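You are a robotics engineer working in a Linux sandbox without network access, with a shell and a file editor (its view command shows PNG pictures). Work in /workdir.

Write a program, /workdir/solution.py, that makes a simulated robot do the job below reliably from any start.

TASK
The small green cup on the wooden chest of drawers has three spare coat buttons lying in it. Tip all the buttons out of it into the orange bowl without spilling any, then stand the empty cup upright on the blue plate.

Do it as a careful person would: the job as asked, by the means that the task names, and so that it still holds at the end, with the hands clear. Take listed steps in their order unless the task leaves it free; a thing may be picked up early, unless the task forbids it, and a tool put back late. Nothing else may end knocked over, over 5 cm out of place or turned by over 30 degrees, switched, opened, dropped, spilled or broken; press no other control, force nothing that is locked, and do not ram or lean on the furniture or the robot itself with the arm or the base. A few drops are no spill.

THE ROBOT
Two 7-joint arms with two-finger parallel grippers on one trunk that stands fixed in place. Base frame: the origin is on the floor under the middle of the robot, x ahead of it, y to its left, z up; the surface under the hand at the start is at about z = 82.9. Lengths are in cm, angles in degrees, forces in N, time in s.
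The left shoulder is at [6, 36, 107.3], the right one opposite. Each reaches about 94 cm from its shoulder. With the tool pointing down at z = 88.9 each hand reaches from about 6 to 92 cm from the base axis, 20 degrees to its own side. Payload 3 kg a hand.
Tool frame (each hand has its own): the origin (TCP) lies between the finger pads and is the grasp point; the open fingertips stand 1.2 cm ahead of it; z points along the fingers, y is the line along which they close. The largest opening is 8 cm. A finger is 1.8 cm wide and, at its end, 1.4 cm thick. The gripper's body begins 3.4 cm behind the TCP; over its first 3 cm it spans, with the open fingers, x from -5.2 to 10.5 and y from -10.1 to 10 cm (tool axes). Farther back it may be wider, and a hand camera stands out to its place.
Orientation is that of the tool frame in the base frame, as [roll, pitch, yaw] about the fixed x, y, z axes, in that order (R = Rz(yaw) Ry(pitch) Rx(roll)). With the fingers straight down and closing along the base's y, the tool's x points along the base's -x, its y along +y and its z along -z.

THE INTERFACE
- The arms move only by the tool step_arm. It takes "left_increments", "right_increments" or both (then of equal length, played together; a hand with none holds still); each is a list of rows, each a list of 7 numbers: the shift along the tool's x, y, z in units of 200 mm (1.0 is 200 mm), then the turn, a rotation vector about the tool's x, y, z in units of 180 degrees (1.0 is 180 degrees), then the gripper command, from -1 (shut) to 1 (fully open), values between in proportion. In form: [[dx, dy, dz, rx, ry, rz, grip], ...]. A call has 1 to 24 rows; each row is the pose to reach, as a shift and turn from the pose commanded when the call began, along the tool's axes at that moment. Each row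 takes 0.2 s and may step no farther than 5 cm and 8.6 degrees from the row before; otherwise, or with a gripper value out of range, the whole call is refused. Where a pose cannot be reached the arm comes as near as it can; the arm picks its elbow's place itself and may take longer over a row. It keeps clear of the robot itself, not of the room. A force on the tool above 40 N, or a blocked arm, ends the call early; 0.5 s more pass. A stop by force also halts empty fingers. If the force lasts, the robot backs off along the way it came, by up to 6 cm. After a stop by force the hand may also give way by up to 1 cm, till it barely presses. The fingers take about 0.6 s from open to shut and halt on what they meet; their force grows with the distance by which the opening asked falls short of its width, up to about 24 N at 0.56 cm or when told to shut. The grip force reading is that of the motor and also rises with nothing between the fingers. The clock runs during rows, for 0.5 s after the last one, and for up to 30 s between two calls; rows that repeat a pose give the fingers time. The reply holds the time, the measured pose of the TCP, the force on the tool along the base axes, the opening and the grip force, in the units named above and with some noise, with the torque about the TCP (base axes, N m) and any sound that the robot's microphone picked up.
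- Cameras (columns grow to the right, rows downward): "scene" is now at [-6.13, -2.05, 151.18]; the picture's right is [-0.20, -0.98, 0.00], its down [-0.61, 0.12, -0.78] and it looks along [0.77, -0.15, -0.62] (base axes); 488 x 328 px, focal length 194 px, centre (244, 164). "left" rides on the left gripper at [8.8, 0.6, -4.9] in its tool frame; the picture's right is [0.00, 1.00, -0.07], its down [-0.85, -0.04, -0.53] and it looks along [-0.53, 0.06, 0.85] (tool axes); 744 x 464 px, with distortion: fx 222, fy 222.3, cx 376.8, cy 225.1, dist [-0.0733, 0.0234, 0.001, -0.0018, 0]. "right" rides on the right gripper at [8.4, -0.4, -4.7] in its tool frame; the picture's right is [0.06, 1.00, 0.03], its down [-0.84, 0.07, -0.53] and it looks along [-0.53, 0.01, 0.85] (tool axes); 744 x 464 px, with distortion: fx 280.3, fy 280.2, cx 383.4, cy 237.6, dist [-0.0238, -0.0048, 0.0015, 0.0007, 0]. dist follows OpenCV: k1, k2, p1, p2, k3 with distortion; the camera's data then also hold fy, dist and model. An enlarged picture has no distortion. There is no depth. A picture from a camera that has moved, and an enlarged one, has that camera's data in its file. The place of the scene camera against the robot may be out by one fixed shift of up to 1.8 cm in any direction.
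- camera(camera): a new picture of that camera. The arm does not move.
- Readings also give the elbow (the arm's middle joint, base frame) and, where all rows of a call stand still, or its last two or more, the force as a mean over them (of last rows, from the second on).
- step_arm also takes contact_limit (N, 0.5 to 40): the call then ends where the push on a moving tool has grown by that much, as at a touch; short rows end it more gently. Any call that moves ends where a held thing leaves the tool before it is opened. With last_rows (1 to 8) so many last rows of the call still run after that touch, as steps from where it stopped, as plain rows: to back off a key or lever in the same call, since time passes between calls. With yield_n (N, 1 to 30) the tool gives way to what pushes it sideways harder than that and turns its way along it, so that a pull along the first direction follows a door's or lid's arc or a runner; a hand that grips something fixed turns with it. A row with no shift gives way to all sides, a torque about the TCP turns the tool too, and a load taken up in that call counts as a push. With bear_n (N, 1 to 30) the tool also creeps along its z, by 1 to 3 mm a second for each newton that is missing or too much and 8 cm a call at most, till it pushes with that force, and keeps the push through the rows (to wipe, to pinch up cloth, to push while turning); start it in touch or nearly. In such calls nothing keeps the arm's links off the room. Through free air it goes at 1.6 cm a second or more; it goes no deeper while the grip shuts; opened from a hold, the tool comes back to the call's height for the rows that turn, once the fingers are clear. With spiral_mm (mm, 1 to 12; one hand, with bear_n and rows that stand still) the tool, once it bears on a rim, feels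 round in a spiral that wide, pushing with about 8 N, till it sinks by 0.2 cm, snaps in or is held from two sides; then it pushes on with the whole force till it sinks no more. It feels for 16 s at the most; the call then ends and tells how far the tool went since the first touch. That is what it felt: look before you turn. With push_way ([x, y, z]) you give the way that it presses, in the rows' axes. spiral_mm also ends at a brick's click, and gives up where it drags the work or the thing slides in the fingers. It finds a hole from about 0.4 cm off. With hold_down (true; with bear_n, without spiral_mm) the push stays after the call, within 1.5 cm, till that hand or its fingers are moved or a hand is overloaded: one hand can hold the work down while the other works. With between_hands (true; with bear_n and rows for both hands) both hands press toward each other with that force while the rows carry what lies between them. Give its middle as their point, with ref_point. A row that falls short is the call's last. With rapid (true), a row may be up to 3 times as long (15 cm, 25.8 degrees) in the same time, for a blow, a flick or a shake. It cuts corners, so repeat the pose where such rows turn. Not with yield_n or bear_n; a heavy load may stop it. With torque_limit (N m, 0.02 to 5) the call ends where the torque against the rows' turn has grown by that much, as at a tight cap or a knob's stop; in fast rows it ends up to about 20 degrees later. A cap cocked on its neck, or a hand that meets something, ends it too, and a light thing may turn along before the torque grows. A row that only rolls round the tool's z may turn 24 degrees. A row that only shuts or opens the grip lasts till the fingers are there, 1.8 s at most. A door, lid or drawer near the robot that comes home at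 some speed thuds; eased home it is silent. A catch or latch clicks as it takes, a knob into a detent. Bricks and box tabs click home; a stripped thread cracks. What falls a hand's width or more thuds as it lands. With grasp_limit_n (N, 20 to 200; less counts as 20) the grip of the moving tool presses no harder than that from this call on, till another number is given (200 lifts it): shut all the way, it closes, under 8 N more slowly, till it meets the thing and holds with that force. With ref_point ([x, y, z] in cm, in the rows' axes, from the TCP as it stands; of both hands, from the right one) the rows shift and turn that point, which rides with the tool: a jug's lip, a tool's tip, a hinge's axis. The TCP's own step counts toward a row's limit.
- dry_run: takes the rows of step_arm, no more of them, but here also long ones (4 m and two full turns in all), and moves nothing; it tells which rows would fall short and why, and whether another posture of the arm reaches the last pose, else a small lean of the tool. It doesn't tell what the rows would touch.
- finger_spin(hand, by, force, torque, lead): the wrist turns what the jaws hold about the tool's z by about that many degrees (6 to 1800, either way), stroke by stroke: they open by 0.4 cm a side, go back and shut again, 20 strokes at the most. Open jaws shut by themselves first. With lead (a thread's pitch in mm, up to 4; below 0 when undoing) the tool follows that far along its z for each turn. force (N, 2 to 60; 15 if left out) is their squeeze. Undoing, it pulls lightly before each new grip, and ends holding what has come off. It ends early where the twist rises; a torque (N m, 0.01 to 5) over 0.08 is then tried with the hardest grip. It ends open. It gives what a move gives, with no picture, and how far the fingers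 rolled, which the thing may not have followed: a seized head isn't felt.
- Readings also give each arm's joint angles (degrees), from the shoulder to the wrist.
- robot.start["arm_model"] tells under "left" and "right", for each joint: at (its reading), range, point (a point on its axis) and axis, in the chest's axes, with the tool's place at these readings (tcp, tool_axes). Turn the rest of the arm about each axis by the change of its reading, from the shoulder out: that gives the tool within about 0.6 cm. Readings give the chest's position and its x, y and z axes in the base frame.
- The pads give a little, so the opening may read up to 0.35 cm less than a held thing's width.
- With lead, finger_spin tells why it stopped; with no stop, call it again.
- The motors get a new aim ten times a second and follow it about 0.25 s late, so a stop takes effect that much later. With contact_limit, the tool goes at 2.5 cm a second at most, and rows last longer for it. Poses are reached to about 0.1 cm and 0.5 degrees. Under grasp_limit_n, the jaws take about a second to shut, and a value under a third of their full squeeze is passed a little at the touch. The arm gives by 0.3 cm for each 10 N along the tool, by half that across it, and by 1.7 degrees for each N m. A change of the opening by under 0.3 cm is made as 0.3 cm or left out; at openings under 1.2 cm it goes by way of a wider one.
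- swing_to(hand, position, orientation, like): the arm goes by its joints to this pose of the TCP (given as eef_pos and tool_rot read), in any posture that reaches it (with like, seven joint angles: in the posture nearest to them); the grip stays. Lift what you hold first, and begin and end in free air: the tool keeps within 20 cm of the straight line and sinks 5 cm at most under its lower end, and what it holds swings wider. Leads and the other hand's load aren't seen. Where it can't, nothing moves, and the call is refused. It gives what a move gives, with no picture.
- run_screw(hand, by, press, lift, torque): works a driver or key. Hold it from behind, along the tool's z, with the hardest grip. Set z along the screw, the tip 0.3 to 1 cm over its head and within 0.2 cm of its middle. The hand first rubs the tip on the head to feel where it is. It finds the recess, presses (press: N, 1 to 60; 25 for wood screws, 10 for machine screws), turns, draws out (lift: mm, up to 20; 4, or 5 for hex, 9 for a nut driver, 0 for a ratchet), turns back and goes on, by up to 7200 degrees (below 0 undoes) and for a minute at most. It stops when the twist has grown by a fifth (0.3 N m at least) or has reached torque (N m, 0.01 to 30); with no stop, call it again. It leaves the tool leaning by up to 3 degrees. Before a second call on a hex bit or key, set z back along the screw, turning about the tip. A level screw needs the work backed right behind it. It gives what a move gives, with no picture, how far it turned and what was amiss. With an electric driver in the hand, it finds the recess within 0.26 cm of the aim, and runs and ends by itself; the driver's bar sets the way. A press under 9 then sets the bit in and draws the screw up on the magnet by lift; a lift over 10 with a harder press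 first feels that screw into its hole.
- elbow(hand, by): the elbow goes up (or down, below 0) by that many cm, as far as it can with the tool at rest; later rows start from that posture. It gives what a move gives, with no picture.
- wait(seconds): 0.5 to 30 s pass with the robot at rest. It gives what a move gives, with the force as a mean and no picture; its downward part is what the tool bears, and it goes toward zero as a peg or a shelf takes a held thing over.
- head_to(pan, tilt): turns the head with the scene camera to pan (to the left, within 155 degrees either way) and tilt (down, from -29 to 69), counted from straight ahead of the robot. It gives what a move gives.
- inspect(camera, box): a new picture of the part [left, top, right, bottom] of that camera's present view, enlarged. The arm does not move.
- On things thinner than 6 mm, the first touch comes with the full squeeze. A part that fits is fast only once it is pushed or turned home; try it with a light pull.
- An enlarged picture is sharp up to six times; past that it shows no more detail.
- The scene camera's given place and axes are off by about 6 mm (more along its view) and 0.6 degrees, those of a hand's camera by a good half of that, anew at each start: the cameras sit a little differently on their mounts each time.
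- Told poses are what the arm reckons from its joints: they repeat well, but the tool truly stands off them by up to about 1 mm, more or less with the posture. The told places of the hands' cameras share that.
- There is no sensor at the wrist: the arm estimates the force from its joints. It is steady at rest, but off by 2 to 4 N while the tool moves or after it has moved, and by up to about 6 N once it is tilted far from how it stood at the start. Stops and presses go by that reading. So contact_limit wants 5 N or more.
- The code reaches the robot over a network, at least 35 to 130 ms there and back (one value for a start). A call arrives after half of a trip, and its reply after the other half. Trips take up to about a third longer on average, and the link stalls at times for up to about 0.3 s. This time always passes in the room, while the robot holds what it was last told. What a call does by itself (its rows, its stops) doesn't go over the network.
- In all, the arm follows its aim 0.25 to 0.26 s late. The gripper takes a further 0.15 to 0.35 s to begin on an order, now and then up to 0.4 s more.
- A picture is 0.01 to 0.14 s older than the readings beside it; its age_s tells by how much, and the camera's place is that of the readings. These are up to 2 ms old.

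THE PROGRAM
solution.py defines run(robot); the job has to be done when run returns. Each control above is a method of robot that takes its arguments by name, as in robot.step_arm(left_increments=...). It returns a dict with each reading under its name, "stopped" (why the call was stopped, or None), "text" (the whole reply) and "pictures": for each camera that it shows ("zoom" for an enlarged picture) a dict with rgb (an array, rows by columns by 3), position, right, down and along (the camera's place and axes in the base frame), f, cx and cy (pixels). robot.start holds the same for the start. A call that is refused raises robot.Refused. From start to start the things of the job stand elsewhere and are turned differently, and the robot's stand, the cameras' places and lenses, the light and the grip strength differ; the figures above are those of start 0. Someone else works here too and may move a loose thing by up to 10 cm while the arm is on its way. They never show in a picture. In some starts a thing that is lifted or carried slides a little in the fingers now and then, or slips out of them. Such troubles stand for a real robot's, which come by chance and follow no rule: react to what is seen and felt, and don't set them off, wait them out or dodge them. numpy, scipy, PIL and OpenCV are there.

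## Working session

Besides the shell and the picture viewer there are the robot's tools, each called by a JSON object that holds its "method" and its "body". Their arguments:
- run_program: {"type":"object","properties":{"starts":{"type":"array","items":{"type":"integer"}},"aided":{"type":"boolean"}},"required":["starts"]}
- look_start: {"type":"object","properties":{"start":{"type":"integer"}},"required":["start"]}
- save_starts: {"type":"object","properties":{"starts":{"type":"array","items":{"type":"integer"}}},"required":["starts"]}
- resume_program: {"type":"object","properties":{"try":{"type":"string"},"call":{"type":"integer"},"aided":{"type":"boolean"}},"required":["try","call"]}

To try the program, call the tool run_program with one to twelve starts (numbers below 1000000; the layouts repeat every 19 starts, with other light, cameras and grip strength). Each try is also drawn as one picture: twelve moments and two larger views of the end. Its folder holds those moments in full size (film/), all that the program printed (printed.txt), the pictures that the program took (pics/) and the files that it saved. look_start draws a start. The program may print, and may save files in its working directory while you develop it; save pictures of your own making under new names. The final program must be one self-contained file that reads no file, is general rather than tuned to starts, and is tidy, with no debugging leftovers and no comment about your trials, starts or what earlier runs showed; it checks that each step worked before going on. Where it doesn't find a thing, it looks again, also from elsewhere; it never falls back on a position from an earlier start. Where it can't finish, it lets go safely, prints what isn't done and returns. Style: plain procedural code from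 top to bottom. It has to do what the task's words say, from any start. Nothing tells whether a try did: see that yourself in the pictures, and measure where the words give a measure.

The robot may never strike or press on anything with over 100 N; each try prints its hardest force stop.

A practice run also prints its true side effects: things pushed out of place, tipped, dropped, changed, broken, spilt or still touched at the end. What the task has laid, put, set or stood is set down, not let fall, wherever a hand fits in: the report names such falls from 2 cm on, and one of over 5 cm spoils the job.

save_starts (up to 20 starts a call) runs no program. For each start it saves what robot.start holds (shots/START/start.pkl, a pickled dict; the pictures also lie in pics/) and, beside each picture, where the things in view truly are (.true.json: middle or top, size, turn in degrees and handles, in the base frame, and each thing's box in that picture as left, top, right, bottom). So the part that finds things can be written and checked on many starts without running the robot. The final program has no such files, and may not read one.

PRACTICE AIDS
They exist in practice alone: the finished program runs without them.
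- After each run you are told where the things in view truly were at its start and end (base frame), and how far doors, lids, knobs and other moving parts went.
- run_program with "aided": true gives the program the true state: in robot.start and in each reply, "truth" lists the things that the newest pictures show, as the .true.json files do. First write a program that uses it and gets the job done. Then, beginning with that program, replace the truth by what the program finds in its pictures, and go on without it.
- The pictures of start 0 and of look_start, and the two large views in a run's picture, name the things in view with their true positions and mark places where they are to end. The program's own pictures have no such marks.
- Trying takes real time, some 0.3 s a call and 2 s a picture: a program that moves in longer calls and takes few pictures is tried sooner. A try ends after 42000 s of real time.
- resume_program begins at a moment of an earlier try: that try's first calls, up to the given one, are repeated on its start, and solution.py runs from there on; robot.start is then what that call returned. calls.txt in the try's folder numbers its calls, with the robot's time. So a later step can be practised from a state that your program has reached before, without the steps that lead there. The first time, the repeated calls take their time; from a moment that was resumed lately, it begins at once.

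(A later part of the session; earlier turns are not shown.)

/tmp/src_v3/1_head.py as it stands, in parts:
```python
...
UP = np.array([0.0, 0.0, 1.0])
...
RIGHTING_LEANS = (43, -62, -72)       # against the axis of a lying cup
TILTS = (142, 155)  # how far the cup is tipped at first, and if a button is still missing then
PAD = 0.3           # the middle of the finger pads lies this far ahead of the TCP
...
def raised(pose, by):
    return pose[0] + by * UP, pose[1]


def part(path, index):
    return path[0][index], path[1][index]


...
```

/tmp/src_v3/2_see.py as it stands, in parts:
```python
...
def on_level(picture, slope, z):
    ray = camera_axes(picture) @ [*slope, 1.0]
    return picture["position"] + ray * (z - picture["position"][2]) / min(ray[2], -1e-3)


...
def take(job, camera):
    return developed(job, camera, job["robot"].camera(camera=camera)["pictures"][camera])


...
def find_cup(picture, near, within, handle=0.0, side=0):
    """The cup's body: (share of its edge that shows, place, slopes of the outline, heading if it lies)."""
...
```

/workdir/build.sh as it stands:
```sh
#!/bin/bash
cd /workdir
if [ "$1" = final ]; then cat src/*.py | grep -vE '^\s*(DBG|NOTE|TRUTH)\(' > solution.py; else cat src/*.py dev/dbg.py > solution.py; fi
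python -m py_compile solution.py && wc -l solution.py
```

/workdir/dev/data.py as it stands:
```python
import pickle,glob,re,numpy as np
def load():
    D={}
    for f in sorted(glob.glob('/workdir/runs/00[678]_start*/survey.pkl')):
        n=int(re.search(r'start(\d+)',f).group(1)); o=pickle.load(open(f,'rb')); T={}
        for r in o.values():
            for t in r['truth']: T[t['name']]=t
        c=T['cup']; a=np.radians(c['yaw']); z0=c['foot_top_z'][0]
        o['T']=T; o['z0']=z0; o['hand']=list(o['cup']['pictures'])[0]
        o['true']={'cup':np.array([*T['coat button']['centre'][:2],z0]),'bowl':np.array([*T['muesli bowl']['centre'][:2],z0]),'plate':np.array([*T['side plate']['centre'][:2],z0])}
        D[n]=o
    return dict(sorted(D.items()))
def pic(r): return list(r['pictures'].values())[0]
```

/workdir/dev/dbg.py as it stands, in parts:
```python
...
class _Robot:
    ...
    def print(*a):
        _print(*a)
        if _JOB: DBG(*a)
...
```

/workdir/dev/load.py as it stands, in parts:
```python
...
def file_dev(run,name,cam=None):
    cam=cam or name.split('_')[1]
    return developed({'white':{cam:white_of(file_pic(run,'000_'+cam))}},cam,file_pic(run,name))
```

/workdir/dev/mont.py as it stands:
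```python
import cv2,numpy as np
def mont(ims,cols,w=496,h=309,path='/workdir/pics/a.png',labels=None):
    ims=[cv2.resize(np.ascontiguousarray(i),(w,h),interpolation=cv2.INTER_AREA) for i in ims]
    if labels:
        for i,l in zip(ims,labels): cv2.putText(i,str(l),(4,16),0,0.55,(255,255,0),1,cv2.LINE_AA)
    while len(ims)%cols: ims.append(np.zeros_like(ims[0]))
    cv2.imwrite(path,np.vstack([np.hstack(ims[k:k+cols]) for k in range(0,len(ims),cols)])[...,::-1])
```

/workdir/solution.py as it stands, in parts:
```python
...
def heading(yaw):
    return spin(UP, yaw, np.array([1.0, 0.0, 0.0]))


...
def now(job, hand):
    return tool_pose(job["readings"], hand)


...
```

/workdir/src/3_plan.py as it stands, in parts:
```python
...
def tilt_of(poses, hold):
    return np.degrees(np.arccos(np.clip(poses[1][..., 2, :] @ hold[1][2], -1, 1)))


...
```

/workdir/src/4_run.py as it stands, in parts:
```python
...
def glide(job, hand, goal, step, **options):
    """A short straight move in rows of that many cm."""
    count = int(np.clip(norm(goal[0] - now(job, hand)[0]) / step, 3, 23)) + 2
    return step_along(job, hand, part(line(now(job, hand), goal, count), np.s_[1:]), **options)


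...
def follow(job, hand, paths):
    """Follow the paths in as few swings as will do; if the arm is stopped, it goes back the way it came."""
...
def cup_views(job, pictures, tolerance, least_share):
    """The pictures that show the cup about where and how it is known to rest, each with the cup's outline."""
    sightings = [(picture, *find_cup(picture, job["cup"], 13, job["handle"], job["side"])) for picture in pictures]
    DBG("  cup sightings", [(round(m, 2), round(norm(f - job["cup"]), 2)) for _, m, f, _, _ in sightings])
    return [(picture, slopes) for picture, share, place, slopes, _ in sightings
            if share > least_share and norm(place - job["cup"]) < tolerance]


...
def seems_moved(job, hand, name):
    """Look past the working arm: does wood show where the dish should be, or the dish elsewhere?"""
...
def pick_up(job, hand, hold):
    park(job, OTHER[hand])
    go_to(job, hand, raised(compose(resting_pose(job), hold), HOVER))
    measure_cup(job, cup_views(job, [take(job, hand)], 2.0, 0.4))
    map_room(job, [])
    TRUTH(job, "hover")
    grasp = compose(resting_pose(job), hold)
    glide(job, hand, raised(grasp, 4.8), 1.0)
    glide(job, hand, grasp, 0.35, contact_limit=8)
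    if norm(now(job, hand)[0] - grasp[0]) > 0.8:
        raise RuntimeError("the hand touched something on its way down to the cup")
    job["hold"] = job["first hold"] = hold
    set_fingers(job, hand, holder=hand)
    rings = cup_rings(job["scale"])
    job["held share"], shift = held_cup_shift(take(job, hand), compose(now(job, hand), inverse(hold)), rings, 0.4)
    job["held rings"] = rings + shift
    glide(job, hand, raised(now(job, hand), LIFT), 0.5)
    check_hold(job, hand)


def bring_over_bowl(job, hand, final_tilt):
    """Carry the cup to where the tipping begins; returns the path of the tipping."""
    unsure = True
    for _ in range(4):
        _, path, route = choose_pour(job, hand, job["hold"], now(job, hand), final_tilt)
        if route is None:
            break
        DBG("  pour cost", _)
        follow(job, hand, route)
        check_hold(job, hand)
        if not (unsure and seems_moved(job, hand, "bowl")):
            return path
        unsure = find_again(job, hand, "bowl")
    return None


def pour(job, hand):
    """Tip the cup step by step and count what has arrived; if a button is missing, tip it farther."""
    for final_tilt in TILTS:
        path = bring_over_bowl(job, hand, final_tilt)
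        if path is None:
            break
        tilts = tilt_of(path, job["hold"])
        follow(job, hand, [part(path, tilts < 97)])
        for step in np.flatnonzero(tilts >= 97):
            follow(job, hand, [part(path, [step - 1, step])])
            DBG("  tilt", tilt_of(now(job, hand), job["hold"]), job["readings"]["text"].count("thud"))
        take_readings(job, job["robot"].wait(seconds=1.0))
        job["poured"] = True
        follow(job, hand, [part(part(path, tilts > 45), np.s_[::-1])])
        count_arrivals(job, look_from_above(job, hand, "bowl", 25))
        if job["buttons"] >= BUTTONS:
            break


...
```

{"method": "resume_program", "body": {"try": "038_start8012", "call": 74, "aided": true}}

```text
start 8012: the program ran to its end; ended at 110 s after 2 calls; force stops 0; side effects: hall cup is still touched; picture: runs/041_start8012/film.png
truly, at the start (base frame, cm): cup middle [81.0, 31.7, 85.5], turned -34.0 degrees; muesli bowl middle [70.7, 3.3, 85.3], turned 138.0 degrees; coat button middle [79.4, 32.8, 84.1], turned -54.0 degrees; side plate middle [84.2, -18.2, 83.4], turned -154.0 degrees; hand cream bottle middle [62.6, 31.9, 87.0], turned 132.0 degrees; earphone case middle [60.9, 39.5, 83.2], turned 160.0 degrees; cordless phone middle [93.4, 27.8, 96.9], turned -88.0 degrees; phone charger middle [94.2, 27.8, 90.3], turned -88.0 degrees
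truly, at the end (base frame, cm): cup middle [66.4, -17.7, 85.5], turned -70.0 degrees; muesli bowl middle [70.7, 3.3, 85.3], turned 138.0 degrees; coat button middle [70.0, 1.0, 83.1], turned -123.0 degrees; coat button middle [72.6, 2.2, 83.1], turned 6.0 degrees; side plate middle [84.2, -18.2, 83.4], turned -154.0 degrees; top right pine drawer middle [70.9, -37.5, 64.5], slid to 0.0 (shut 0.0, open 31.4); hand cream bottle middle [62.6, 31.9, 87.0], turned 132.0 degrees; earphone case middle [60.9, 39.5, 83.2], turned 160.0 degrees; top left pine drawer middle [69.2, 16.5, 64.5], slid to 0.0 (shut 0.0, open 31.4)
truly, parts that move: top right pine drawer slides from 0 (shut) to 314 (open) mm: 0 at the start, 0 to 0 on the way, 0 at the end; top left pine drawer slides from 0 (shut) to 314 (open) mm: 0 at the start, 0 to 0 on the way, 0 at the end
{'time': 109.7, 'right_eef_pos': [67.66, -21.05, 88.0], 'right_tool_rot': [-179.9, -35.0, -69.9], 'right_width': 1.07, 'right_wrist_force': [1.5, -1.5, 3.3], 'stopped': None}
```

```bash
cd /workdir && cp /tmp/solution_v3.py solution.py && ls runs | tail -4
```

```text
038_start8023
039_start8012
040_start8012
041_start8012
```

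```bash
cd /workdir/dev && cat > t41.py <<'E'
from load import *
rows=[]
for run in sorted(glob.glob('/workdir/runs/03[78]_start*')):
    r=os.path.basename(run)
    names=sorted(os.path.basename(f)[:-4] for f in glob.glob(run+'/pics/*.png'))
    calls=[l.split()[3] for l in open(run+'/calls.txt')]
    shots=[i for i,c in enumerate(calls) if c in('camera','inspect')]
    names=names[3:]
    assert len(shots)==len(names)
    for k,(i,n) in enumerate(zip(shots,names)):
        if k>1 and names[k-1].endswith('zoom') and calls[i+1:i+4]==['step_arm']*3 and calls[i+4]=='camera' or (r,n) in(('038_start8016','052_left'),('038_start8012','086_right')):
            cam=names[k-2].split('_')[1]
            z=file_dev(r,names[k-1],cam); p=file_dev(r,n)
            top=z['position'][2]-42
            g=on_level(z,(0,0),top+3)-3*UP
            s0,pl,sl,_=find_cup(z,g,13)
            t=time.time(); s,pl2,_,_=find_cup(p,pl,13)
            print(r,n,'zoom %.2f hover %.2f off %.2f'%(s0,s,norm(pl2-pl)),'along z %.2f'%p['along'][2],'%.2fs'%(time.time()-t))
E
python t41.py
```

```text
037_start8000 018_left zoom 0.96 hover 0.96 off 0.15 along z -0.96 0.22s
037_start8000 053_right zoom 0.97 hover 0.79 off 0.33 along z -0.18 0.19s
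037_start8001 017_right zoom 0.98 hover 0.99 off 0.30 along z -0.20 0.20s
037_start8002 019_left zoom 0.96 hover 0.81 off 0.32 along z -0.26 0.16s
037_start8002 086_right zoom 0.96 hover 0.93 off 0.33 along z -0.96 0.15s
037_start8003 020_left zoom 0.92 hover 0.95 off 0.05 along z -0.96 0.17s
037_start8003 061_right zoom 0.94 hover 0.98 off 0.74 along z -0.17 0.15s
037_start8003 091_right zoom 0.94 hover 1.00 off 0.76 along z -0.18 0.13s
037_start8004 020_right zoom 0.97 hover 0.80 off 0.28 along z -0.25 0.23s
037_start8004 048_left zoom 0.98 hover 0.94 off 0.37 along z -0.95 0.19s
037_start8004 086_right zoom 0.96 hover 0.93 off 0.42 along z -0.25 0.15s
037_start8005 020_right zoom 0.95 hover 0.98 off 0.52 along z -0.17 0.13s
037_start8006 019_left zoom 0.96 hover 0.96 off 0.11 along z -0.98 0.16s
037_start8006 055_right zoom 0.97 hover 1.00 off 0.60 along z -0.16 0.22s
037_start8007 020_left zoom 0.96 hover 0.96 off 0.55 along z -0.79 0.22s
037_start8007 057_right zoom 0.91 hover 0.96 off 0.12 along z -0.19 0.23s
037_start8008 022_left zoom 0.90 hover 0.88 off 0.54 along z -0.54 0.20s
037_start8008 057_left zoom 0.91 hover 0.90 off 0.32 along z -0.17 0.15s
037_start8009 021_right zoom 0.95 hover 0.80 off 0.46 along z -0.27 0.17s
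037_start8010 028_right zoom 0.95 hover 0.98 off 0.44 along z -0.18 0.25s
037_start8011 026_right zoom 0.96 hover 0.96 off 0.86 along z -0.22 0.13s
037_start8011 059_right zoom 0.96 hover 0.98 off 0.80 along z -0.22 0.15s
038_start8012 020_left zoom 0.98 hover 1.00 off 0.20 along z -0.17 0.14s
038_start8012 086_right zoom 0.97 hover 0.91 off 0.35 along z -1.00 0.18s
038_start8012 113_right zoom 0.98 hover 0.95 off 0.59 along z -1.00 0.17s
038_start8013 021_right zoom 0.97 hover 0.98 off 0.16 along z -0.21 0.20s
038_start8014 019_left zoom 0.97 hover 0.80 off 0.56 along z -0.95 0.24s
038_start8014 060_right zoom 0.98 hover 1.00 off 0.49 along z -0.18 0.16s
038_start8015 019_left zoom 0.94 hover 0.88 off 0.45 along z -0.64 0.25s
038_start8015 060_right zoom 0.95 hover 0.95 off 0.79 along z -0.22 0.19s
038_start8016 019_left zoom 0.95 hover 0.95 off 0.51 along z -0.96 0.23s
038_start8016 052_left zoom 0.96 hover 0.57 off 3.35 along z -0.18 0.27s
038_start8016 073_left zoom 0.96 hover 0.93 off 0.95 along z -0.18 0.27s
038_start8017 027_right zoom 0.96 hover 0.99 off 0.65 along z -0.15 0.16s
038_start8018 025_right zoom 0.94 hover 0.95 off 0.85 along z -0.26 0.16s
038_start8019 020_left zoom 0.96 hover 0.96 off 1.10 along z -0.95 0.18s
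038_start8019 059_right zoom 0.94 hover 0.99 off 0.56 along z -0.26 0.15s
038_start8020 017_right zoom 0.97 hover 0.98 off 1.36 along z -0.26 0.19s
038_start8021 019_left zoom 0.97 hover 0.81 off 0.16 along z -0.17 0.18s
038_start8021 087_right zoom 0.96 hover 0.92 off 0.32 along z -0.97 0.16s
038_start8022 020_left zoom 0.92 hover 0.95 off 0.16 along z -0.95 0.16s
038_start8022 061_right zoom 0.93 hover 0.99 off 0.39 along z -0.28 0.15s
038_start8023 020_right zoom 0.93 hover 0.80 off 0.52 along z -0.21 0.29s
```

```bash
cd /workdir && python - <<'E'
p='src/4_run.py'; s=open(p).read()
def sub(a,b):
    global s
    assert s.count(a)==1,a
    s=s.replace(a,b)
sub('''    glide(job, hand, raised(grasp, 4.8), 1.0)
''','''    glide(job, hand, raised(grasp, 4.8), 1.0)
    if not cup_views(job, [take(job, hand)], 2.0, 0.4):
        raise RuntimeError("the cup no longer shows under the hand")
''')
sub('''    """Carry the cup to where the tipping begins; returns the path of the tipping."""''',
    '''    """Carry the cup over the bowl and tip it to the brink; returns the whole path of the tipping."""''')
sub('''        if not (unsure and seems_moved(job, hand, "bowl")):
            return path
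''','''        if not (unsure and seems_moved(job, hand, "bowl")):
            to_brink = part(path, tilt_of(path, job["hold"]) < BRINK)
            follow(job, hand, [to_brink])
            if not (unsure and seems_moved(job, hand, "bowl")):
                return path
            follow(job, hand, [part(to_brink, np.s_[::-1])])
''')
sub('''        follow(job, hand, [part(path, tilts < 97)])
        for step in np.flatnonzero(tilts >= 97):''','''        for step in np.flatnonzero(tilts >= BRINK):''')
open(p,'w').write(s)
p='src/1_head.py'; s=open(p).read()
sub('''TILTS = (142, 155)''','''BRINK = 97          # up to this tilt the buttons stay in the cup
TILTS = (142, 155)''')
open(p,'w').write(s)
E
grep -n "def bring_over_bowl" -A48 src/4_run.py; grep -n "def seems_moved" -A16 src/4_run.py; cat dev/fake.py; cat dev/dbg.py
```

```text
258:def bring_over_bowl(job, hand, final_tilt):
259-    """Carry the cup over the bowl and tip it to the brink; returns the whole path of the tipping."""
260-    unsure = True
261-    for _ in range(4):
262-        _, path, route = choose_pour(job, hand, job["hold"], now(job, hand), final_tilt)
263-        if route is None:
264-            break
265-        DBG("  pour cost", _)
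266-        follow(job, hand, route)
267-        check_hold(job, hand)
268-        if not (unsure and seems_moved(job, hand, "bowl")):
269-            to_brink = part(path, tilt_of(path, job["hold"]) < BRINK)
270-            follow(job, hand, [to_brink])
271-            if not (unsure and seems_moved(job, hand, "bowl")):
272-                return path
273-            follow(job, hand, [part(to_brink, np.s_[::-1])])
274-        unsure = find_again(job, hand, "bowl")
275-    return None
276-
277-
278-def pour(job, hand):
279-    """Tip the cup step by step and count what has arrived; if a button is missing, tip it farther."""
280-    for final_tilt in TILTS:
281-        path = bring_over_bowl(job, hand, final_tilt)
282-        if path is None:
283-            break
284-        tilts = tilt_of(path, job["hold"])
285-        for step in np.flatnonzero(tilts >= BRINK):
286-            follow(job, hand, [part(path, [step - 1, step])])
287-            DBG("  tilt", tilt_of(now(job, hand), job["hold"]), job["readings"]["text"].count("thud"))
288-        take_readings(job, job["robot"].wait(seconds=1.0))
289-        job["poured"] = True
290-        follow(job, hand, [part(part(path, tilts > 45), np.s_[::-1])])
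291-        count_arrivals(job, look_from_above(job, hand, "bowl", 25))
292-        if job["buttons"] >= BUTTONS:
293-            break
294-
295-
296-def bring_to_stand(job, hand, stands, costs):
297-    _, route = choose_stand(job, hand, job["hold"], now(job, hand), stands, costs)
298-    if route is not None:
299-        DBG("  stand cost", _)
300-        follow(job, hand, route)
301-    return route is not None
302-
303-
304-def bring_over_plate(job, hand):
305-    unsure = True
306-    for _ in range(4):
195:def seems_moved(job, hand, name):
196-    """Look past the working arm: does wood show where the dish should be, or the dish elsewhere?"""
197-    radius, height = ROUGH_SIZE[name]
198-    for camera, foot in ((OTHER[hand], job[name]), ("scene", job[name] + job["scene error"])):
199-        picture = take(job, camera)
200-        bare = shows(picture, picture["red"] > 0.2, foot + circle(radius - 2) + height * UP).mean()
201-        share, place = find_dish(picture, name, foot, 14)
202-        DBG("  recheck", name, camera, bare, share, norm(place - foot))
203-        if bare > 0.13 or (share > 0.6 and norm(place - foot) > 2.1):
204-            return True
205-    return False
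206-
207-
208-def find_again(job, hand, name):
209-    """Find a dish anew while the cup is in the hand; True if it has indeed been moved."""
210-    pictures = [look_from_above(job, hand, name, 34), take(job, OTHER[hand]), take(job, "scene")]
211-    before, place = job[name], locate(pictures, name, job[name], 15)

_pick=pick_up
def pick_up(job,hand,hold):
    _pick(job,hand,hold)
    rng=np.random.default_rng(int(abs(job['cup'][0])*1000)); job['handovers']=0
    if abs(np.degrees(np.arcsin(-hold[1][2,0]))-POUR_LEAN)>1 and not job['poured']: return
    for name in ('bowl','plate'):
        for _ in range(200):
            p=job[name]+rng.uniform(3,10)*heading(np.array(rng.uniform(0,360))); r=ROUGH_SIZE[name][0]
            far=dict(job,**{name:job[name]+500*FLAT})
            if distance_to_edge(job,p[None])[0]>r and distance_to_things(far,p[None],[(job['cup'],6,-9,7)])[0]>r+1 and norm(p[:2])<norm(job[name][:2])+3:
                print('FAKE',name,p-job[name]); job[name]=p; break




import time as _t, pickle as _p
np.set_printoptions(precision=2,suppress=True,linewidth=200,legacy='1.25')
_LOG=[]; _PICS=[]; _T={}; _JOB={}
def DBG(*a):
    s=' '.join(str(round(float(x),2) if isinstance(x,(float,np.floating)) else x) for x in a)
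    if _JOB: _LOG.append(s)
    else: print(s)
def NOTE(job):
    hand=__import__('sys')._getframe(2).f_locals.get('hand','right')
    r=job['readings']; t=r['text']; heard=[l for l in t.splitlines() if 'heard' in l]
    q=np.array(r[hand+'_joint angles']); m=posture(job[hand],now(job,hand))['joints']
    DBG('      t',r['time'],hand[0],np.array(r[hand+'_eef_pos']),'w',r[hand+'_width'],r[hand+'_grasp_force'],'F',np.array(r[hand+'_wrist_force']),'q',q.round().astype(int),'dq',abs(q-m).max().round(),r['stopped'] or '',*heard)
def TRUTH(job,what):
    if not _T: DBG('  est',what,*[job[k] for k in ROUGH_SIZE],job['handle'],job['scale']); return
    c=_T['cup']
    if job.get('side'):
        foot,ax=compose(now(job,job['holder']),inverse(job['hold'])) if what=='held' else resting_pose(job)
        DBG('FAKE lying',what,foot+ax@[1.95,0,3.25]-c['centre'],'handle',job['handle'],c['yaw'],'side',job['side'],'tilt',np.degrees(np.arccos(ax[2,2])),c['tilt']); return
    if what=='held':
        foot,ax=compose(now(job,job['holder']),inverse(job['hold']))
        DBG('  err held',foot+ax@[1.95,0,3.25]-c['centre'],'hold',job['hold'][0],'lean',np.degrees(np.arctan2(-job['hold'][1][2,0],-job['hold'][1][2,2]))); return
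    cup=np.array([*(np.array(c['centre'])-1.95*heading(np.array(c['yaw'])))[:2],c['foot_top_z'][0]])
    DBG('  err',what,'cup',job['cup']-cup,(job['handle']-c['yaw']+180)%360-180,job['scale'],'bowl',(job['bowl']-_T['muesli bowl']['centre'])[:2],'plate',(job['plate']-_T['side plate']['centre'])[:2])
class _Robot:
    def __init__(s,r): s.r=r
    def __getattr__(s,k):
        v=getattr(s.r,k)
        if k not in('camera','inspect'): return v
        def f(**kw):
            import sys
            r=v(**kw); fr=sys._getframe(1); names=[]
            while fr and len(names)<5: names.append(fr.f_code.co_name); fr=fr.f_back
            job=sys._getframe(1).f_locals.get('job')
            for t in r.get('truth') or []: _T[t['name']]=t
            p=dict(list(r['pictures'].values())[0]); p['rgb']=cv2.imencode('.png',p['rgb'])[1]
            _PICS.append(dict(kind=k,camera=kw['camera'],stack=names,pic=p,truth=r.get('truth'),readings={a:b for a,b in job['readings'].items() if a not in('pictures','truth','arm_model')},job=__import__('copy').deepcopy({a:b for a,b in job.items() if a in('cup','bowl','plate','top','handle','scale','hold','holder','poured','scene error')})))
            DBG('      pic',len(_PICS)-1,k,kw['camera'],[n for n in names[1:] if n[0]!='<'][:2])
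            return r
        return f
if 'run' in globals():
    _run=run; _print=print
    def print(*a):
        _print(*a)
        if _JOB: DBG(*a)
    def run(robot):
        _JOB['on']=1
        for c in('left','right','scene'):
            if c not in robot.start['pictures']: robot.start['pictures'][c]=robot.camera(camera=c)['pictures'][c]
        try: _run(_Robot(robot))
        finally:
            open('log.txt','w').write('\n'.join(_LOG)+'\n'); _p.dump(dict(start=robot.start,pics=_PICS),open('pics.pkl','wb'))
```

```bash
cd /workdir && cat > dev/fake2.py <<'E'

_seems=seems_moved
def seems_moved(job,hand,name):
    if name=='bowl' and tilt_of(now(job,hand),job['hold'])>60 and not job.get('faked'):
        job['faked']=1; print('FAKE honest check says',_seems(job,hand,name))
        rng=np.random.default_rng(int(abs(job['cup'][0])*1000))
        d=rng.uniform(4,9)*heading(np.array(rng.uniform(0,360))); old=job[name]; job[name]=old+d
        r=_seems(job,hand,name); print('FAKE shift',d,'noticed',r)
        job[name]=old
        return r
    return _seems(job,hand,name)
E
./build.sh final; cp solution.py /tmp/solution_v4.py
```

```text
1255 solution.py
```

{"method": "run_program", "body": {"starts": [8012], "aided": true}}

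```text
start 8012: the program ran to its end; ended at 147 s after 108 calls; force stops 0; side effects: none; picture: runs/042_start8012/film.png
truly, at the start (base frame, cm): cup middle [81.0, 31.7, 85.5], turned -34.0 degrees; muesli bowl middle [70.7, 3.3, 85.3], turned 138.0 degrees; coat button middle [79.4, 32.8, 84.1], turned -54.0 degrees; side plate middle [84.2, -18.2, 83.4], turned -154.0 degrees; hand cream bottle middle [62.6, 31.9, 87.0], turned 132.0 degrees; earphone case middle [60.9, 39.5, 83.2], turned 160.0 degrees; cordless phone middle [93.4, 27.8, 96.9], turned -88.0 degrees; phone charger middle [94.2, 27.8, 90.3], turned -88.0 degrees
truly, at the end (base frame, cm): cup middle [86.1, -19.3, 86.0], turned -45.0 degrees; muesli bowl middle [70.7, 3.3, 85.3], turned 138.0 degrees; coat button middle [68.6, 2.0, 83.1], turned -83.0 degrees; coat button middle [73.0, 3.7, 83.1], turned 29.0 degrees; coat button middle [70.5, 3.5, 83.1], turned 135.0 degrees; side plate middle [84.2, -18.2, 83.4], turned -154.0 degrees; hand cream bottle middle [62.6, 31.9, 87.0], turned 132.0 degrees; earphone case middle [60.9, 39.5, 83.2], turned 160.0 degrees
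truly, parts that move: top left pine drawer slides from 0 (shut) to 314 (open) mm: 0 at the start, 0 to 0 on the way, 0 at the end; top right pine drawer slides from 0 (shut) to 314 (open) mm: 0 at the start, 0 to 0 on the way, 0 at the end
Done: all 3 buttons lie in the bowl.
Done: the cup stands upright on the plate.
```

```bash
cd /workdir && ./build.sh && cat dev/fake2.py >> solution.py
```

```text
1330 solution.py
```

{"method": "run_program", "body": {"starts": [8001,8005,8009,8010,8013,8017,8018,8023], "aided": true}}

```text
start 8001: the program ran to its end; ended at 115 s after 94 calls; force stops 0; side effects: none; picture: runs/043_start8001/film.png
truly, at the start (base frame, cm): cup middle [71.9, -29.1, 85.2], turned 140.0 degrees; muesli bowl middle [73.8, -53.2, 85.0], turned -46.0 degrees; side plate middle [53.0, -67.0, 83.1], turned -107.0 degrees
truly, at the end (base frame, cm): cup middle [52.4, -65.6, 85.7], turned 97.0 degrees; muesli bowl middle [73.8, -53.2, 85.0], turned -46.0 degrees; coat button middle [73.5, -49.9, 83.2], turned 95.0 degrees; coat button middle [72.5, -52.1, 82.8], turned -14.0 degrees; coat button middle [75.0, -52.0, 82.8], turned -8.0 degrees; side plate middle [53.0, -67.0, 83.1], turned -107.0 degrees
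truly, parts that move: top left pine drawer slides from 0 (shut) to 314 (open) mm: 0 at the start, 0 to 0 on the way, 0 at the end; top right pine drawer slides from 0 (shut) to 314 (open) mm: 0 at the start, 0 to 0 on the way, 0 at the end
FAKE honest check says False
FAKE shift [-3.76  2.48  0.  ] noticed True
Done: all 3 buttons lie in the bowl.
Done: the cup stands upright on the plate.

start 8005: the program ran to its end; ended at 139 s after 100 calls; force stops 0; side effects: none; picture: runs/043_start8005/film.png
truly, at the start (base frame, cm): cup middle [81.6, 7.0, 86.4], turned 22.0 degrees; muesli bowl middle [62.4, -23.1, 86.2], turned 170.0 degrees; coat button middle [79.8, 6.3, 84.9], turned 2.0 degrees; side plate middle [86.7, -30.0, 84.2], turned -51.0 degrees; hand cream bottle middle [76.7, 27.5, 88.4], turned 144.0 degrees; earphone case middle [67.4, 25.8, 85.2], turned -163.0 degrees; cordless phone middle [97.5, 16.5, 97.1], turned -95.0 degrees; hall table lamp middle [83.5, -64.5, 115.6], turned 178.0 degrees; phone charger middle [98.3, 16.4, 91.1], turned -95.0 degrees; travel adapter middle [93.8, 30.8, 86.3], turned 90.0 degrees
truly, at the end (base frame, cm): cup middle [88.4, -30.9, 86.9], turned -5.0 degrees; muesli bowl middle [62.4, -23.1, 86.2], turned 170.0 degrees; coat button middle [62.2, -23.0, 83.9], turned 114.0 degrees; coat button middle [61.7, -20.6, 84.0], turned 122.0 degrees; coat button middle [62.7, -25.5, 83.9], turned 89.0 degrees; side plate middle [86.7, -30.0, 84.2], turned -51.0 degrees
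truly, parts that move: top left pine drawer slides from 0 (shut) to 314 (open) mm: 0 at the start, 0 to 0 on the way, 0 at the end; top right pine drawer slides from 0 (shut) to 314 (open) mm: 0 at the start, 0 to 0 on the way, 0 at the end
FAKE honest check says False
FAKE shift [-6.45  5.    0.  ] noticed True
Done: all 3 buttons lie in the bowl.
Done: the cup stands upright on the plate.

start 8009: the program ran to its end; ended at 232 s after 126 calls; force stops 0; side effects: hall cup tipped; hall cup was dropped, not set down; picture: runs/043_start8009/film.png
truly, at the start (base frame, cm): cup middle [73.0, 17.3, 86.4], turned -128.0 degrees; muesli bowl middle [61.5, 0.3, 86.2], turned -128.0 degrees; coat button middle [74.1, 18.7, 85.0], turned -148.0 degrees; side plate middle [78.0, -23.9, 84.3], turned 96.0 degrees; hand cream bottle middle [67.0, 25.2, 88.2], turned -174.0 degrees
truly, at the end (base frame, cm): cup middle [82.6, 5.0, 85.5], turned 22.0 degrees; muesli bowl middle [61.5, 0.3, 86.2], turned -128.0 degrees; coat button middle [82.0, 1.8, 84.1], turned -28.0 degrees; side plate middle [78.0, -23.9, 84.3], turned 96.0 degrees; earphone case middle [65.7, 35.9, 86.6], turned 127.0 degrees; hand cream bottle middle [67.0, 25.2, 88.2], turned -174.0 degrees
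truly, parts that move: top left pine drawer slides from 0 (shut) to 314 (open) mm: 0 at the start, 0 to 0 on the way, 0 at the end
Trouble: the cup no longer shows under the hand
Trouble: the cup is not between the fingers
Trouble: no clear way to take the cup and go on with it
Trouble: no clear way to take the cup and go on with it
Trouble: no clear way to take the cup and go on with it
Trouble: no clear way to take the cup and go on with it
Not done: the buttons have not been tipped into the bowl.
Not done: standing the cup on the plate.

start 8010: the program ran to its end; ended at 193 s after 142 calls; force stops 0; side effects: none; picture: runs/043_start8010/film.png
truly, at the start (base frame, cm): cup middle [69.0, 14.8, 85.4], turned 79.0 degrees; muesli bowl middle [92.7, -3.9, 85.2], turned -40.0 degrees; coat button middle [68.6, 13.0, 84.0], turned 59.0 degrees; side plate middle [70.6, -30.3, 83.3], turned -45.0 degrees
truly, at the end (base frame, cm): cup middle [71.7, -29.4, 85.9], turned 48.0 degrees; muesli bowl middle [92.7, -3.9, 85.2], turned -40.0 degrees; side plate middle [70.6, -30.3, 83.3], turned -45.0 degrees
truly, parts that move: top left pine drawer slides from 0 (shut) to 314 (open) mm: 0 at the start, 0 to 0 on the way, 0 at the end; top right pine drawer slides from 0 (shut) to 314 (open) mm: 0 at the start, 0 to 0 on the way, 0 at the end
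FAKE honest check says False
FAKE shift [-7.06 -1.5  -0.  ] noticed True
Not sure: the cup was tipped out, but only 2 of 3 buttons can be told apart in the bowl.
Done: the cup stands upright on the plate.

start 8013: the program ran to its end; ended at 130 s after 92 calls; force stops 0; side effects: none; picture: runs/043_start8013/film.png
truly, at the start (base frame, cm): cup middle [68.4, 16.4, 85.0], turned 80.0 degrees; muesli bowl middle [87.6, -5.5, 84.8], turned -130.0 degrees; coat button middle [68.0, 14.6, 83.6], turned 60.0 degrees; side plate middle [70.1, -22.6, 82.8], turned -162.0 degrees; earphone case middle [70.4, 33.4, 83.7], turned 141.0 degrees; hand cream bottle middle [81.1, 24.0, 86.5], turned 151.0 degrees
truly, at the end (base frame, cm): cup middle [69.6, -21.9, 85.5], turned 119.0 degrees; muesli bowl middle [87.6, -5.5, 84.8], turned -130.0 degrees; side plate middle [70.1, -22.6, 82.8], turned -162.0 degrees
truly, parts that move: top left pine drawer slides from 0 (shut) to 314 (open) mm: 39.1 at the start, 39.1 to 39.1 on the way, 39.1 at the end; top right pine drawer slides from 0 (shut) to 314 (open) mm: 0 at the start, 0 to 0 on the way, 0 at the end
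FAKE honest check says False
FAKE shift [5.4  3.33 0.  ] noticed True
Done: all 3 buttons lie in the bowl.
Done: the cup stands upright on the plate.

start 8017: the program ran to its end; ended at 157 s after 112 calls; force stops 0; side effects: none; picture: runs/043_start8017/film.png
truly, at the start (base frame, cm): cup middle [75.0, 19.6, 86.0], turned 103.0 degrees; muesli bowl middle [84.2, 3.0, 85.8], turned -160.0 degrees; side plate middle [77.4, -22.8, 83.9], turned 107.0 degrees; hand cream bottle middle [66.2, 30.0, 87.9], turned 161.0 degrees; earphone case middle [60.8, 36.2, 84.8], turned 180.0 degrees; hall table lamp middle [79.0, -51.7, 115.3], turned -158.0 degrees
truly, at the end (base frame, cm): cup middle [76.9, -21.8, 86.5], turned 91.0 degrees; muesli bowl middle [84.2, 3.0, 85.8], turned -160.0 degrees; coat button middle [85.9, 1.2, 83.6], turned -11.0 degrees; coat button middle [85.3, 5.0, 83.6], turned 97.0 degrees; coat button middle [85.8, 4.6, 84.1], turned 127.0 degrees; side plate middle [77.4, -22.8, 83.9], turned 107.0 degrees; hall table lamp middle [79.0, -51.7, 115.3], turned -158.0 degrees; earphone case middle [60.8, 36.2, 84.8], turned 180.0 degrees; hand cream bottle middle [66.2, 30.0, 87.9], turned 161.0 degrees
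truly, parts that move: top left pine drawer slides from 0 (shut) to 314 (open) mm: 0 at the start, 0 to 0 on the way, 0 at the end; top right pine drawer slides from 0 (shut) to 314 (open) mm: 41 at the start, 41 to 41 on the way, 41 at the end
FAKE honest check says False
FAKE shift [-5.65  3.52  0.  ] noticed True
Done: all 3 buttons lie in the bowl.
Done: the cup stands upright on the plate.

start 8018: the program ran to its end; ended at 153 s after 98 calls; force stops 0; side effects: none; picture: runs/043_start8018/film.png
truly, at the start (base frame, cm): cup middle [75.7, 4.4, 86.2], turned -82.0 degrees; muesli bowl middle [88.8, -8.9, 86.0], turned -175.0 degrees; side plate middle [65.9, -26.2, 84.0], turned -33.0 degrees; hand cream bottle middle [70.3, 21.9, 88.2], turned 121.0 degrees; earphone case middle [66.1, 30.8, 84.0], turned 153.0 degrees
truly, at the end (base frame, cm): cup middle [65.0, -25.2, 86.7], turned 135.0 degrees; muesli bowl middle [88.8, -8.9, 86.0], turned -175.0 degrees; side plate middle [65.9, -26.2, 84.0], turned -33.0 degrees
truly, parts that move: top left pine drawer slides from 0 (shut) to 314 (open) mm: 0 at the start, 0 to 0 on the way, 0 at the end; top right pine drawer slides from 0 (shut) to 314 (open) mm: 0 at the start, 0 to 0 on the way, 0 at the end
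FAKE honest check says False
FAKE shift [-0.64 -7.33 -0.  ] noticed True
Done: all 3 buttons lie in the bowl.
Done: the cup stands upright on the plate.

start 8023: the program ran to its end; ended at 184 s after 128 calls; force stops 0; side effects: none; picture: runs/043_start8023/film.png
truly, at the start (base frame, cm): cup middle [68.3, 13.2, 85.3], turned -3.0 degrees; muesli bowl middle [54.2, -5.1, 85.1], turned 130.0 degrees; coat button middle [66.4, 13.3, 83.9], turned -23.0 degrees; side plate middle [87.2, -12.1, 83.1], turned -126.0 degrees; cordless phone middle [65.7, 25.7, 95.7], turned -46.0 degrees; phone charger middle [66.3, 26.2, 90.0], turned -46.0 degrees; phone charger plug middle [80.7, 20.7, 92.5], turned -46.0 degrees; hand cream bottle middle [42.9, 7.8, 86.7], turned -126.0 degrees; travel adapter middle [56.6, 34.2, 83.1], turned -173.0 degrees; phone charger cord middle [77.3, 20.8, 84.2]; earphone case middle [33.2, 13.6, 83.0], turned 164.0 degrees
truly, at the end (base frame, cm): cup middle [87.7, -14.6, 85.8], turned -70.0 degrees; muesli bowl middle [54.2, -5.1, 85.1], turned 130.0 degrees; coat button middle [55.0, -7.0, 82.9], turned -43.0 degrees; coat button middle [55.5, -5.2, 83.2], turned 105.0 degrees; coat button middle [55.2, -2.9, 82.9], turned 105.0 degrees; side plate middle [87.2, -12.1, 83.1], turned -126.0 degrees; cordless phone middle [65.7, 25.7, 95.7], turned -46.0 degrees; earphone case middle [33.2, 13.6, 83.0], turned 164.0 degrees; hand cream bottle middle [42.9, 7.8, 86.7], turned -126.0 degrees; travel adapter middle [56.6, 34.2, 83.1], turned -173.0 degrees
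truly, parts that move: top left pine drawer slides from 0 (shut) to 314 (open) mm: 44.2 at the start, 44.2 to 44.2 on the way, 44.2 at the end; top right pine drawer slides from 0 (shut) to 314 (open) mm: 0 at the start, 0 to 0 on the way, 0 at the end
Trouble: the cup is not between the fingers
FAKE honest check says False
FAKE shift [-5.67 -1.56 -0.  ] noticed True
Done: all 3 buttons lie in the bowl.
Done: the cup stands upright on the plate.
```

```bash
cd /workdir && cut -c1-220 runs/043_start8009/log.txt | awk '/no clear way/{n++} n<1' | tail -110; grep -n "pic.*inspect" runs/043_start8010/log.txt
```

```text
      t 45.7 r [ 75.21 -20.98 116.68] w 7.99 0.1 F [ 2.6  1.8 -0.4] q [ 19  24   2  76 -33  76 -92] dq 2.0 
      pic 12 camera right ['look_from_above', 'survey']
  dish plate 1.0 0.81
  cup sightings [(0.0, 0.0)]
      t 48.2 r [ 58.37   2.36 116.7 ] w 7.99 0.2 F [ 2.9  2.5 -0.7] q [ 45  15   0  88 -33  79 -83] dq 0.0 
      pic 13 camera right ['look_from_above', 'survey']
  dish bowl 1.0 0.73
  cup sightings [(0.97, 0.26)]
      t 52.0 r [ 46.06 -40.01 123.47] w 7.99 0.2 F [ 1.   2.2 -1.2] q [-11 -33  -1 129  13  77 -63] dq 1.0 
      t 54.4 l [ 71.75  14.93 116.92] w 7.99 0.0 F [ 2.7 -1.  -1.2] q [ 25  22   1  78 -33  79 -88] dq 1.0 
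      pic 14 camera left ['look_from_above', 'survey']
      pic 15 inspect left ['examine_cup', 'survey']
  cup sightings [(0.94, 0.44)]
  err survey cup [-0.14 -0.28  0.5 ] 0.0 1.01 bowl [0.29 0.1 ] plate [0.42 0.02]
plan left yaw 30.0 lean -20.0 direct False cost 13.59
      t 60.5 l [73.97 18.4  94.1 ] w 7.99 0.1 F [ 2.3 -1.8  0.1] q [ 19  37   0  84 -22  64 -68] dq 0.0 
      pic 16 camera left ['pick_up', 'handle_cup']
  cup sightings [(0.96, 0.63)]
  err hover cup [ 0.13  0.06 -0.32] 2.0 1.02 bowl [0.29 0.1 ] plate [0.42 0.02]
      t 62.9 l [74.42 18.84 92.05] w 7.99 0.1 F [ 2.9 -1.5 -0.3] q [ 18  40   0  83 -22  64 -67] dq 0.0 
      pic 17 camera left ['pick_up', 'handle_cup']
  cup sightings [(0.96, 0.19)]
      t 66.7 l [74.27 18.8  87.3 ] w 7.99 0.1 F [ 0.6 -2.3  0.4] q [ 19  43   0  84 -23  59 -65] dq 0.0 
      t 68.5 l [74.27 18.81 87.34] w 6.22 32.6 F [ 1.4 -2.1 -0.1] q [ 18  43   0  84 -22  59 -65] dq 0.0 
      pic 18 camera left ['pick_up', 'handle_cup']
held fit [(0.95, array([ 0.01,  0.35, -0.12])), (0.99, array([ 0.11,  0.39, -0.19])), (0.9, array([ 0.21,  0.48, -0.31])), (0.81, array([ 0.29,  0.58, -0.64]))]
      t 70.4 l [74.3  18.79 89.36] w 6.22 32.7 F [ 1.7 -1.  -2.2] q [ 18  41   0  84 -22  61 -65] dq 0.0 
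      pic 19 camera left ['update_hold', 'check_hold']
held fit [(0.94, array([-0.08, -0.04,  0.02])), (0.99, array([-0.01, -0.02, -0.06])), (0.9, array([ 0.09,  0.07, -0.17])), (0.81, array([ 0.18,  0.15, -0.54]))]
  slide [-0.01 -0.02 -0.06]
  err held [ 0.07  0.1  -0.25] hold [0.09 0.05 4.47] lean -20.0
  stand cost 13.03
      t 72.7 l [74.32 18.79 93.9 ] w 6.22 33.3 F [ 1.6 -2.1 -2.8] q [ 18  38   1  83 -22  65 -67] dq 1.0 
      t 74.7 l [68.39 16.15 93.93] w 6.22 33.3 F [ 1.2  1.1 -2. ] q [ 20  38  -1  81  -8  80 -21] dq 1.0 
      t 76.4 l [68.79 13.81 93.87] w 6.22 33.2 F [-0.3  1.2 -2.4] q [18 40  0 76  6 82 16] dq 0.0 
      t 78.3 l [76.04 10.9  93.9 ] w 6.22 33.7 F [-0.8  2.1 -1.5] q [16 50 -1 61 20 78 61] dq 1.0 
      t 79.3 l [77.45 10.37 92.93] w 6.22 33.2 F [ 0.8  0.3 -0.6] q [16 52 -2 59 22 75 68] dq 2.0 
      t 80.2 l [77.51 10.39 91.43] w 6.22 33.0 F [-0.1  1.  -2.5] q [16 53 -2 60 22 73 68] dq 2.0 
      pic 20 camera left ['update_hold', 'set_down']
held fit [(0.83, array([-0.21, -0.04,  1.29])), (0.94, array([-0.05, -0.  , -0.16])), (0.85, array([-0.18,  0.08,  1.36])), (0.9, array([ 0.26,  0.15, -0.48]))]
  slide [-0.05 -0.   -0.16]
  err held [-0.05 -0.02 -0.37] hold [0.09 0.05 4.56] lean -20.0
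      t 81.9 l [77.48 10.39 89.55] w 6.22 32.7 F [ 0.3  1.1 -2.8] q [16 54 -2 60 22 72 67] dq 2.0 
      t 85.5 l [77.53 10.43 87.35] w 6.22 32.9 F [ 0.8 -0.3  0.6] q [16 56 -2 60 22 70 67] dq 2.0 stopped in row 15 (left hand): the force on the tool changed by as much as was asked; the commanded pose now lies on the r
  touch True -0.09
      t 87.3 l [77.53 10.43 87.35] w 7.99 0.0 F [ 0.7 -0.2  0.7] q [16 56 -2 60 22 70 67] dq 2.0 
      t 89.1 l [77.5  10.5  94.26] w 7.99 0.0 F [ 0.   0.5 -1.2] q [16 52 -2 59 21 76 69] dq 2.0 
      t 92.3 l [ 60.77  34.05 120.06] w 7.99 0.1 F [-0.3  1.3  0.1] q [ -4  -3   0 104  17  79 -30] dq 0.0 
      t 94.3 l [ 45.96  40.02 122.85] w 7.99 0.1 F [ 0.5 -0.1 -1.1] q [-11 -31  -1 128  14  80 -79] dq 2.0 
      pic 21 camera left ['find_things', 'survey']
      pic 22 camera right ['find_things', 'survey']
      pic 23 camera scene ['find_things', 'survey']
  cup sightings [(1.0, 0.33), (0.99, 0.39)]
      t 101.4 r [ 75.26 -20.72 116.04] w 7.99 0.1 F [1.9 2.9 0.2] q [ 19  24   2  77 -34  76 -92] dq 2.0 
      pic 24 camera right ['look_from_above', 'survey']
  dish plate 1.0 0.41
  cup sightings [(0.81, 0.81)]
      t 103.4 r [ 58.32   2.23 116.07] w 7.99 0.0 F [ 1.7  1.8 -1.6] q [ 44  15   1  89 -33  78 -82] dq 1.0 
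      pic 25 camera right ['look_from_above', 'survey']
  dish bowl 1.0 1.12
  cup sightings [(0.98, 0.86)]
      t 107.0 r [ 46.04 -40.04 122.86] w 7.99 0.0 F [ 1.3  2.1 -0.2] q [-11 -33   0 130  13  76 -64] dq 1.0 
      t 109.5 l [ 74.11   8.08 116.27] w 7.99 0.0 F [ 2.2 -1.1  0.8] q [  26   23    2   81  -32   62 -110] dq 2.0 
      pic 26 camera left ['look_from_above', 'survey']
      pic 27 inspect left ['examine_cup', 'survey']
  cup sightings [(0.93, 0.57)]
  err survey cup [-0.09  0.11  0.16] -2.0 1.01 bowl [0.07 0.27] plate [0.17 0.  ]
plan right yaw 45.0 lean 43.0 direct True cost 9.09
      t 119.7 l [ 45.98  40.09 123.36] w 7.99 0.0 F [ 0.7 -0.9  0.6] q [-11 -31  -1 127  14  81 -79] dq 2.0 
      t 123.0 r [77.29 10.34 94.48] w 7.99 0.0 F [-1.2  1.9  0.1] q [ 29  52   2  68  47  35 -75] dq 2.0 
      pic 28 camera right ['pick_up', 'handle_cup']
  cup sightings [(0.95, 0.31)]
  err hover cup [-0.1   0.22  0.09] -2.0 1.01 bowl [0.07 0.27] plate [0.17 0.  ]
      t 125.3 r [77.29 10.43 93.34] w 7.99 0.1 F [-1.1  3.3  0.5] q [ 29  54   3  67  48  34 -76] dq 3.0 
      pic 29 camera right ['pick_up', 'handle_cup']
  cup sightings [(0.94, 0.26)]
      t 129.0 r [77.36 10.36 88.41] w 7.99 0.1 F [-0.8  2.3  0.3] q [ 28  58   5  66  48  31 -78] dq 5.0 
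      t 130.9 r [77.37 10.34 88.41] w 6.32 33.3 F [-0.7  1.9  0.3] q [ 28  58   5  66  48  31 -78] dq 5.0 
      pic 30 camera right ['pick_up', 'handle_cup']
held fit [(0.81, array([ 0.36,  0.14, -0.18])), (0.73, array([ 0.41,  0.23, -0.15])), (0.49, array([ 0.42,  0.4 , -0.14])), (0.45, array([ 0.66,  0.6 , -0.25]))]
      t 132.8 r [77.4  10.33 90.38] w 6.32 32.9 F [-1.7  1.4 -2.4] q [ 28  56   4  66  48  32 -77] dq 4.0 
      pic 31 camera right ['update_hold', 'check_hold']
held fit [(0.84, array([-0.03,  0.13,  0.07])), (0.74, array([0.06, 0.1 , 0.07])), (0.44, array([0.09, 0.17, 0.06])), (0.39, array([ 0.22,  0.31, -0.04]))]
  slide [-0.03  0.13  0.07]
  err held [0.12 0.07 0.07] hold [-0.14 -0.14  5.16] lean 43.0
  pour cost 6.65
      t 135.3 r [76.97 10.03 97.46] w 1.29 0.1 F [0.  3.1 0.4] q [ 28  49   3  69  45  36 -73] dq 3.0 stopped (right hand): the held thing left the tool; the commanded pose is now the measured one
Trouble: the cup is not between the fingers
      t 137.7 r [76.98 10.04 97.39] w 7.99 0.0 F [0.  3.2 0.4] q [ 28  49   3  69  45  36 -73] dq 3.0 
      t 140.8 r [ 45.97 -40.05 123.25] w 7.99 0.0 F [0.6 1.8 0.4] q [-11 -33  -1 130  13  76 -64] dq 1.0 
      pic 32 camera left ['find_things', 'survey']
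      pic 33 camera right ['find_things', 'survey']
      pic 34 camera scene ['find_things', 'survey']
  cup sightings [(0.72, 0.55), (0.55, 1.45)]
      t 148.0 r [ 74.68 -20.87 116.49] w 7.99 0.0 F [ 2.5  1.1 -0.7] q [ 19  23   1  78 -33  76 -92] dq 1.0 
      pic 35 camera right ['look_from_above', 'survey']
  dish plate 1.0 0.99
  cup sightings [(0.33, 6.41)]
      t 150.7 r [ 58.22   2.4  116.49] w 7.99 0.0 F [ 2.8  1.4 -0.1] q [ 45  15   0  89 -33  78 -82] dq 0.0 
      pic 36 camera right ['look_from_above', 'survey']
  dish bowl 1.0 0.73
  cup sightings [(0.7, 1.81)]
      t 154.3 r [ 46.02 -39.94 123.26] w 7.99 0.1 F [ 0.2  1.3 -0.1] q [-11 -33  -1 130  13  76 -64] dq 1.0 
      t 157.7 l [ 76.92   3.26 116.63] w 7.99 0.0 F [ 1.5 -3.6  1.2] q [  28   29    1   72  -26   58 -126] dq 1.0 
      pic 37 camera left ['look_from_above', 'survey']
      pic 38 inspect left ['examine_cup', 'survey']
  lying 0.81 22.57 0.54 -0.21
  cup sightings [(0.91, 1.52), (0.98, 0.27)]
  cup sightings [(0.83, 0.08)]
FAKE lying survey [ 0.22 -0.05  0.01] handle 23.22 22.0 side -1.0 tilt 90.0 89
24:      pic 6 inspect left ['examine_cup', 'survey']
116:      pic 22 inspect right ['count_arrivals', 'pour']
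168:      pic 29 inspect right ['count_arrivals', 'pour']
211:      pic 40 inspect right ['count_arrivals', 'survey']
217:      pic 42 inspect right ['examine_cup', 'survey']
```

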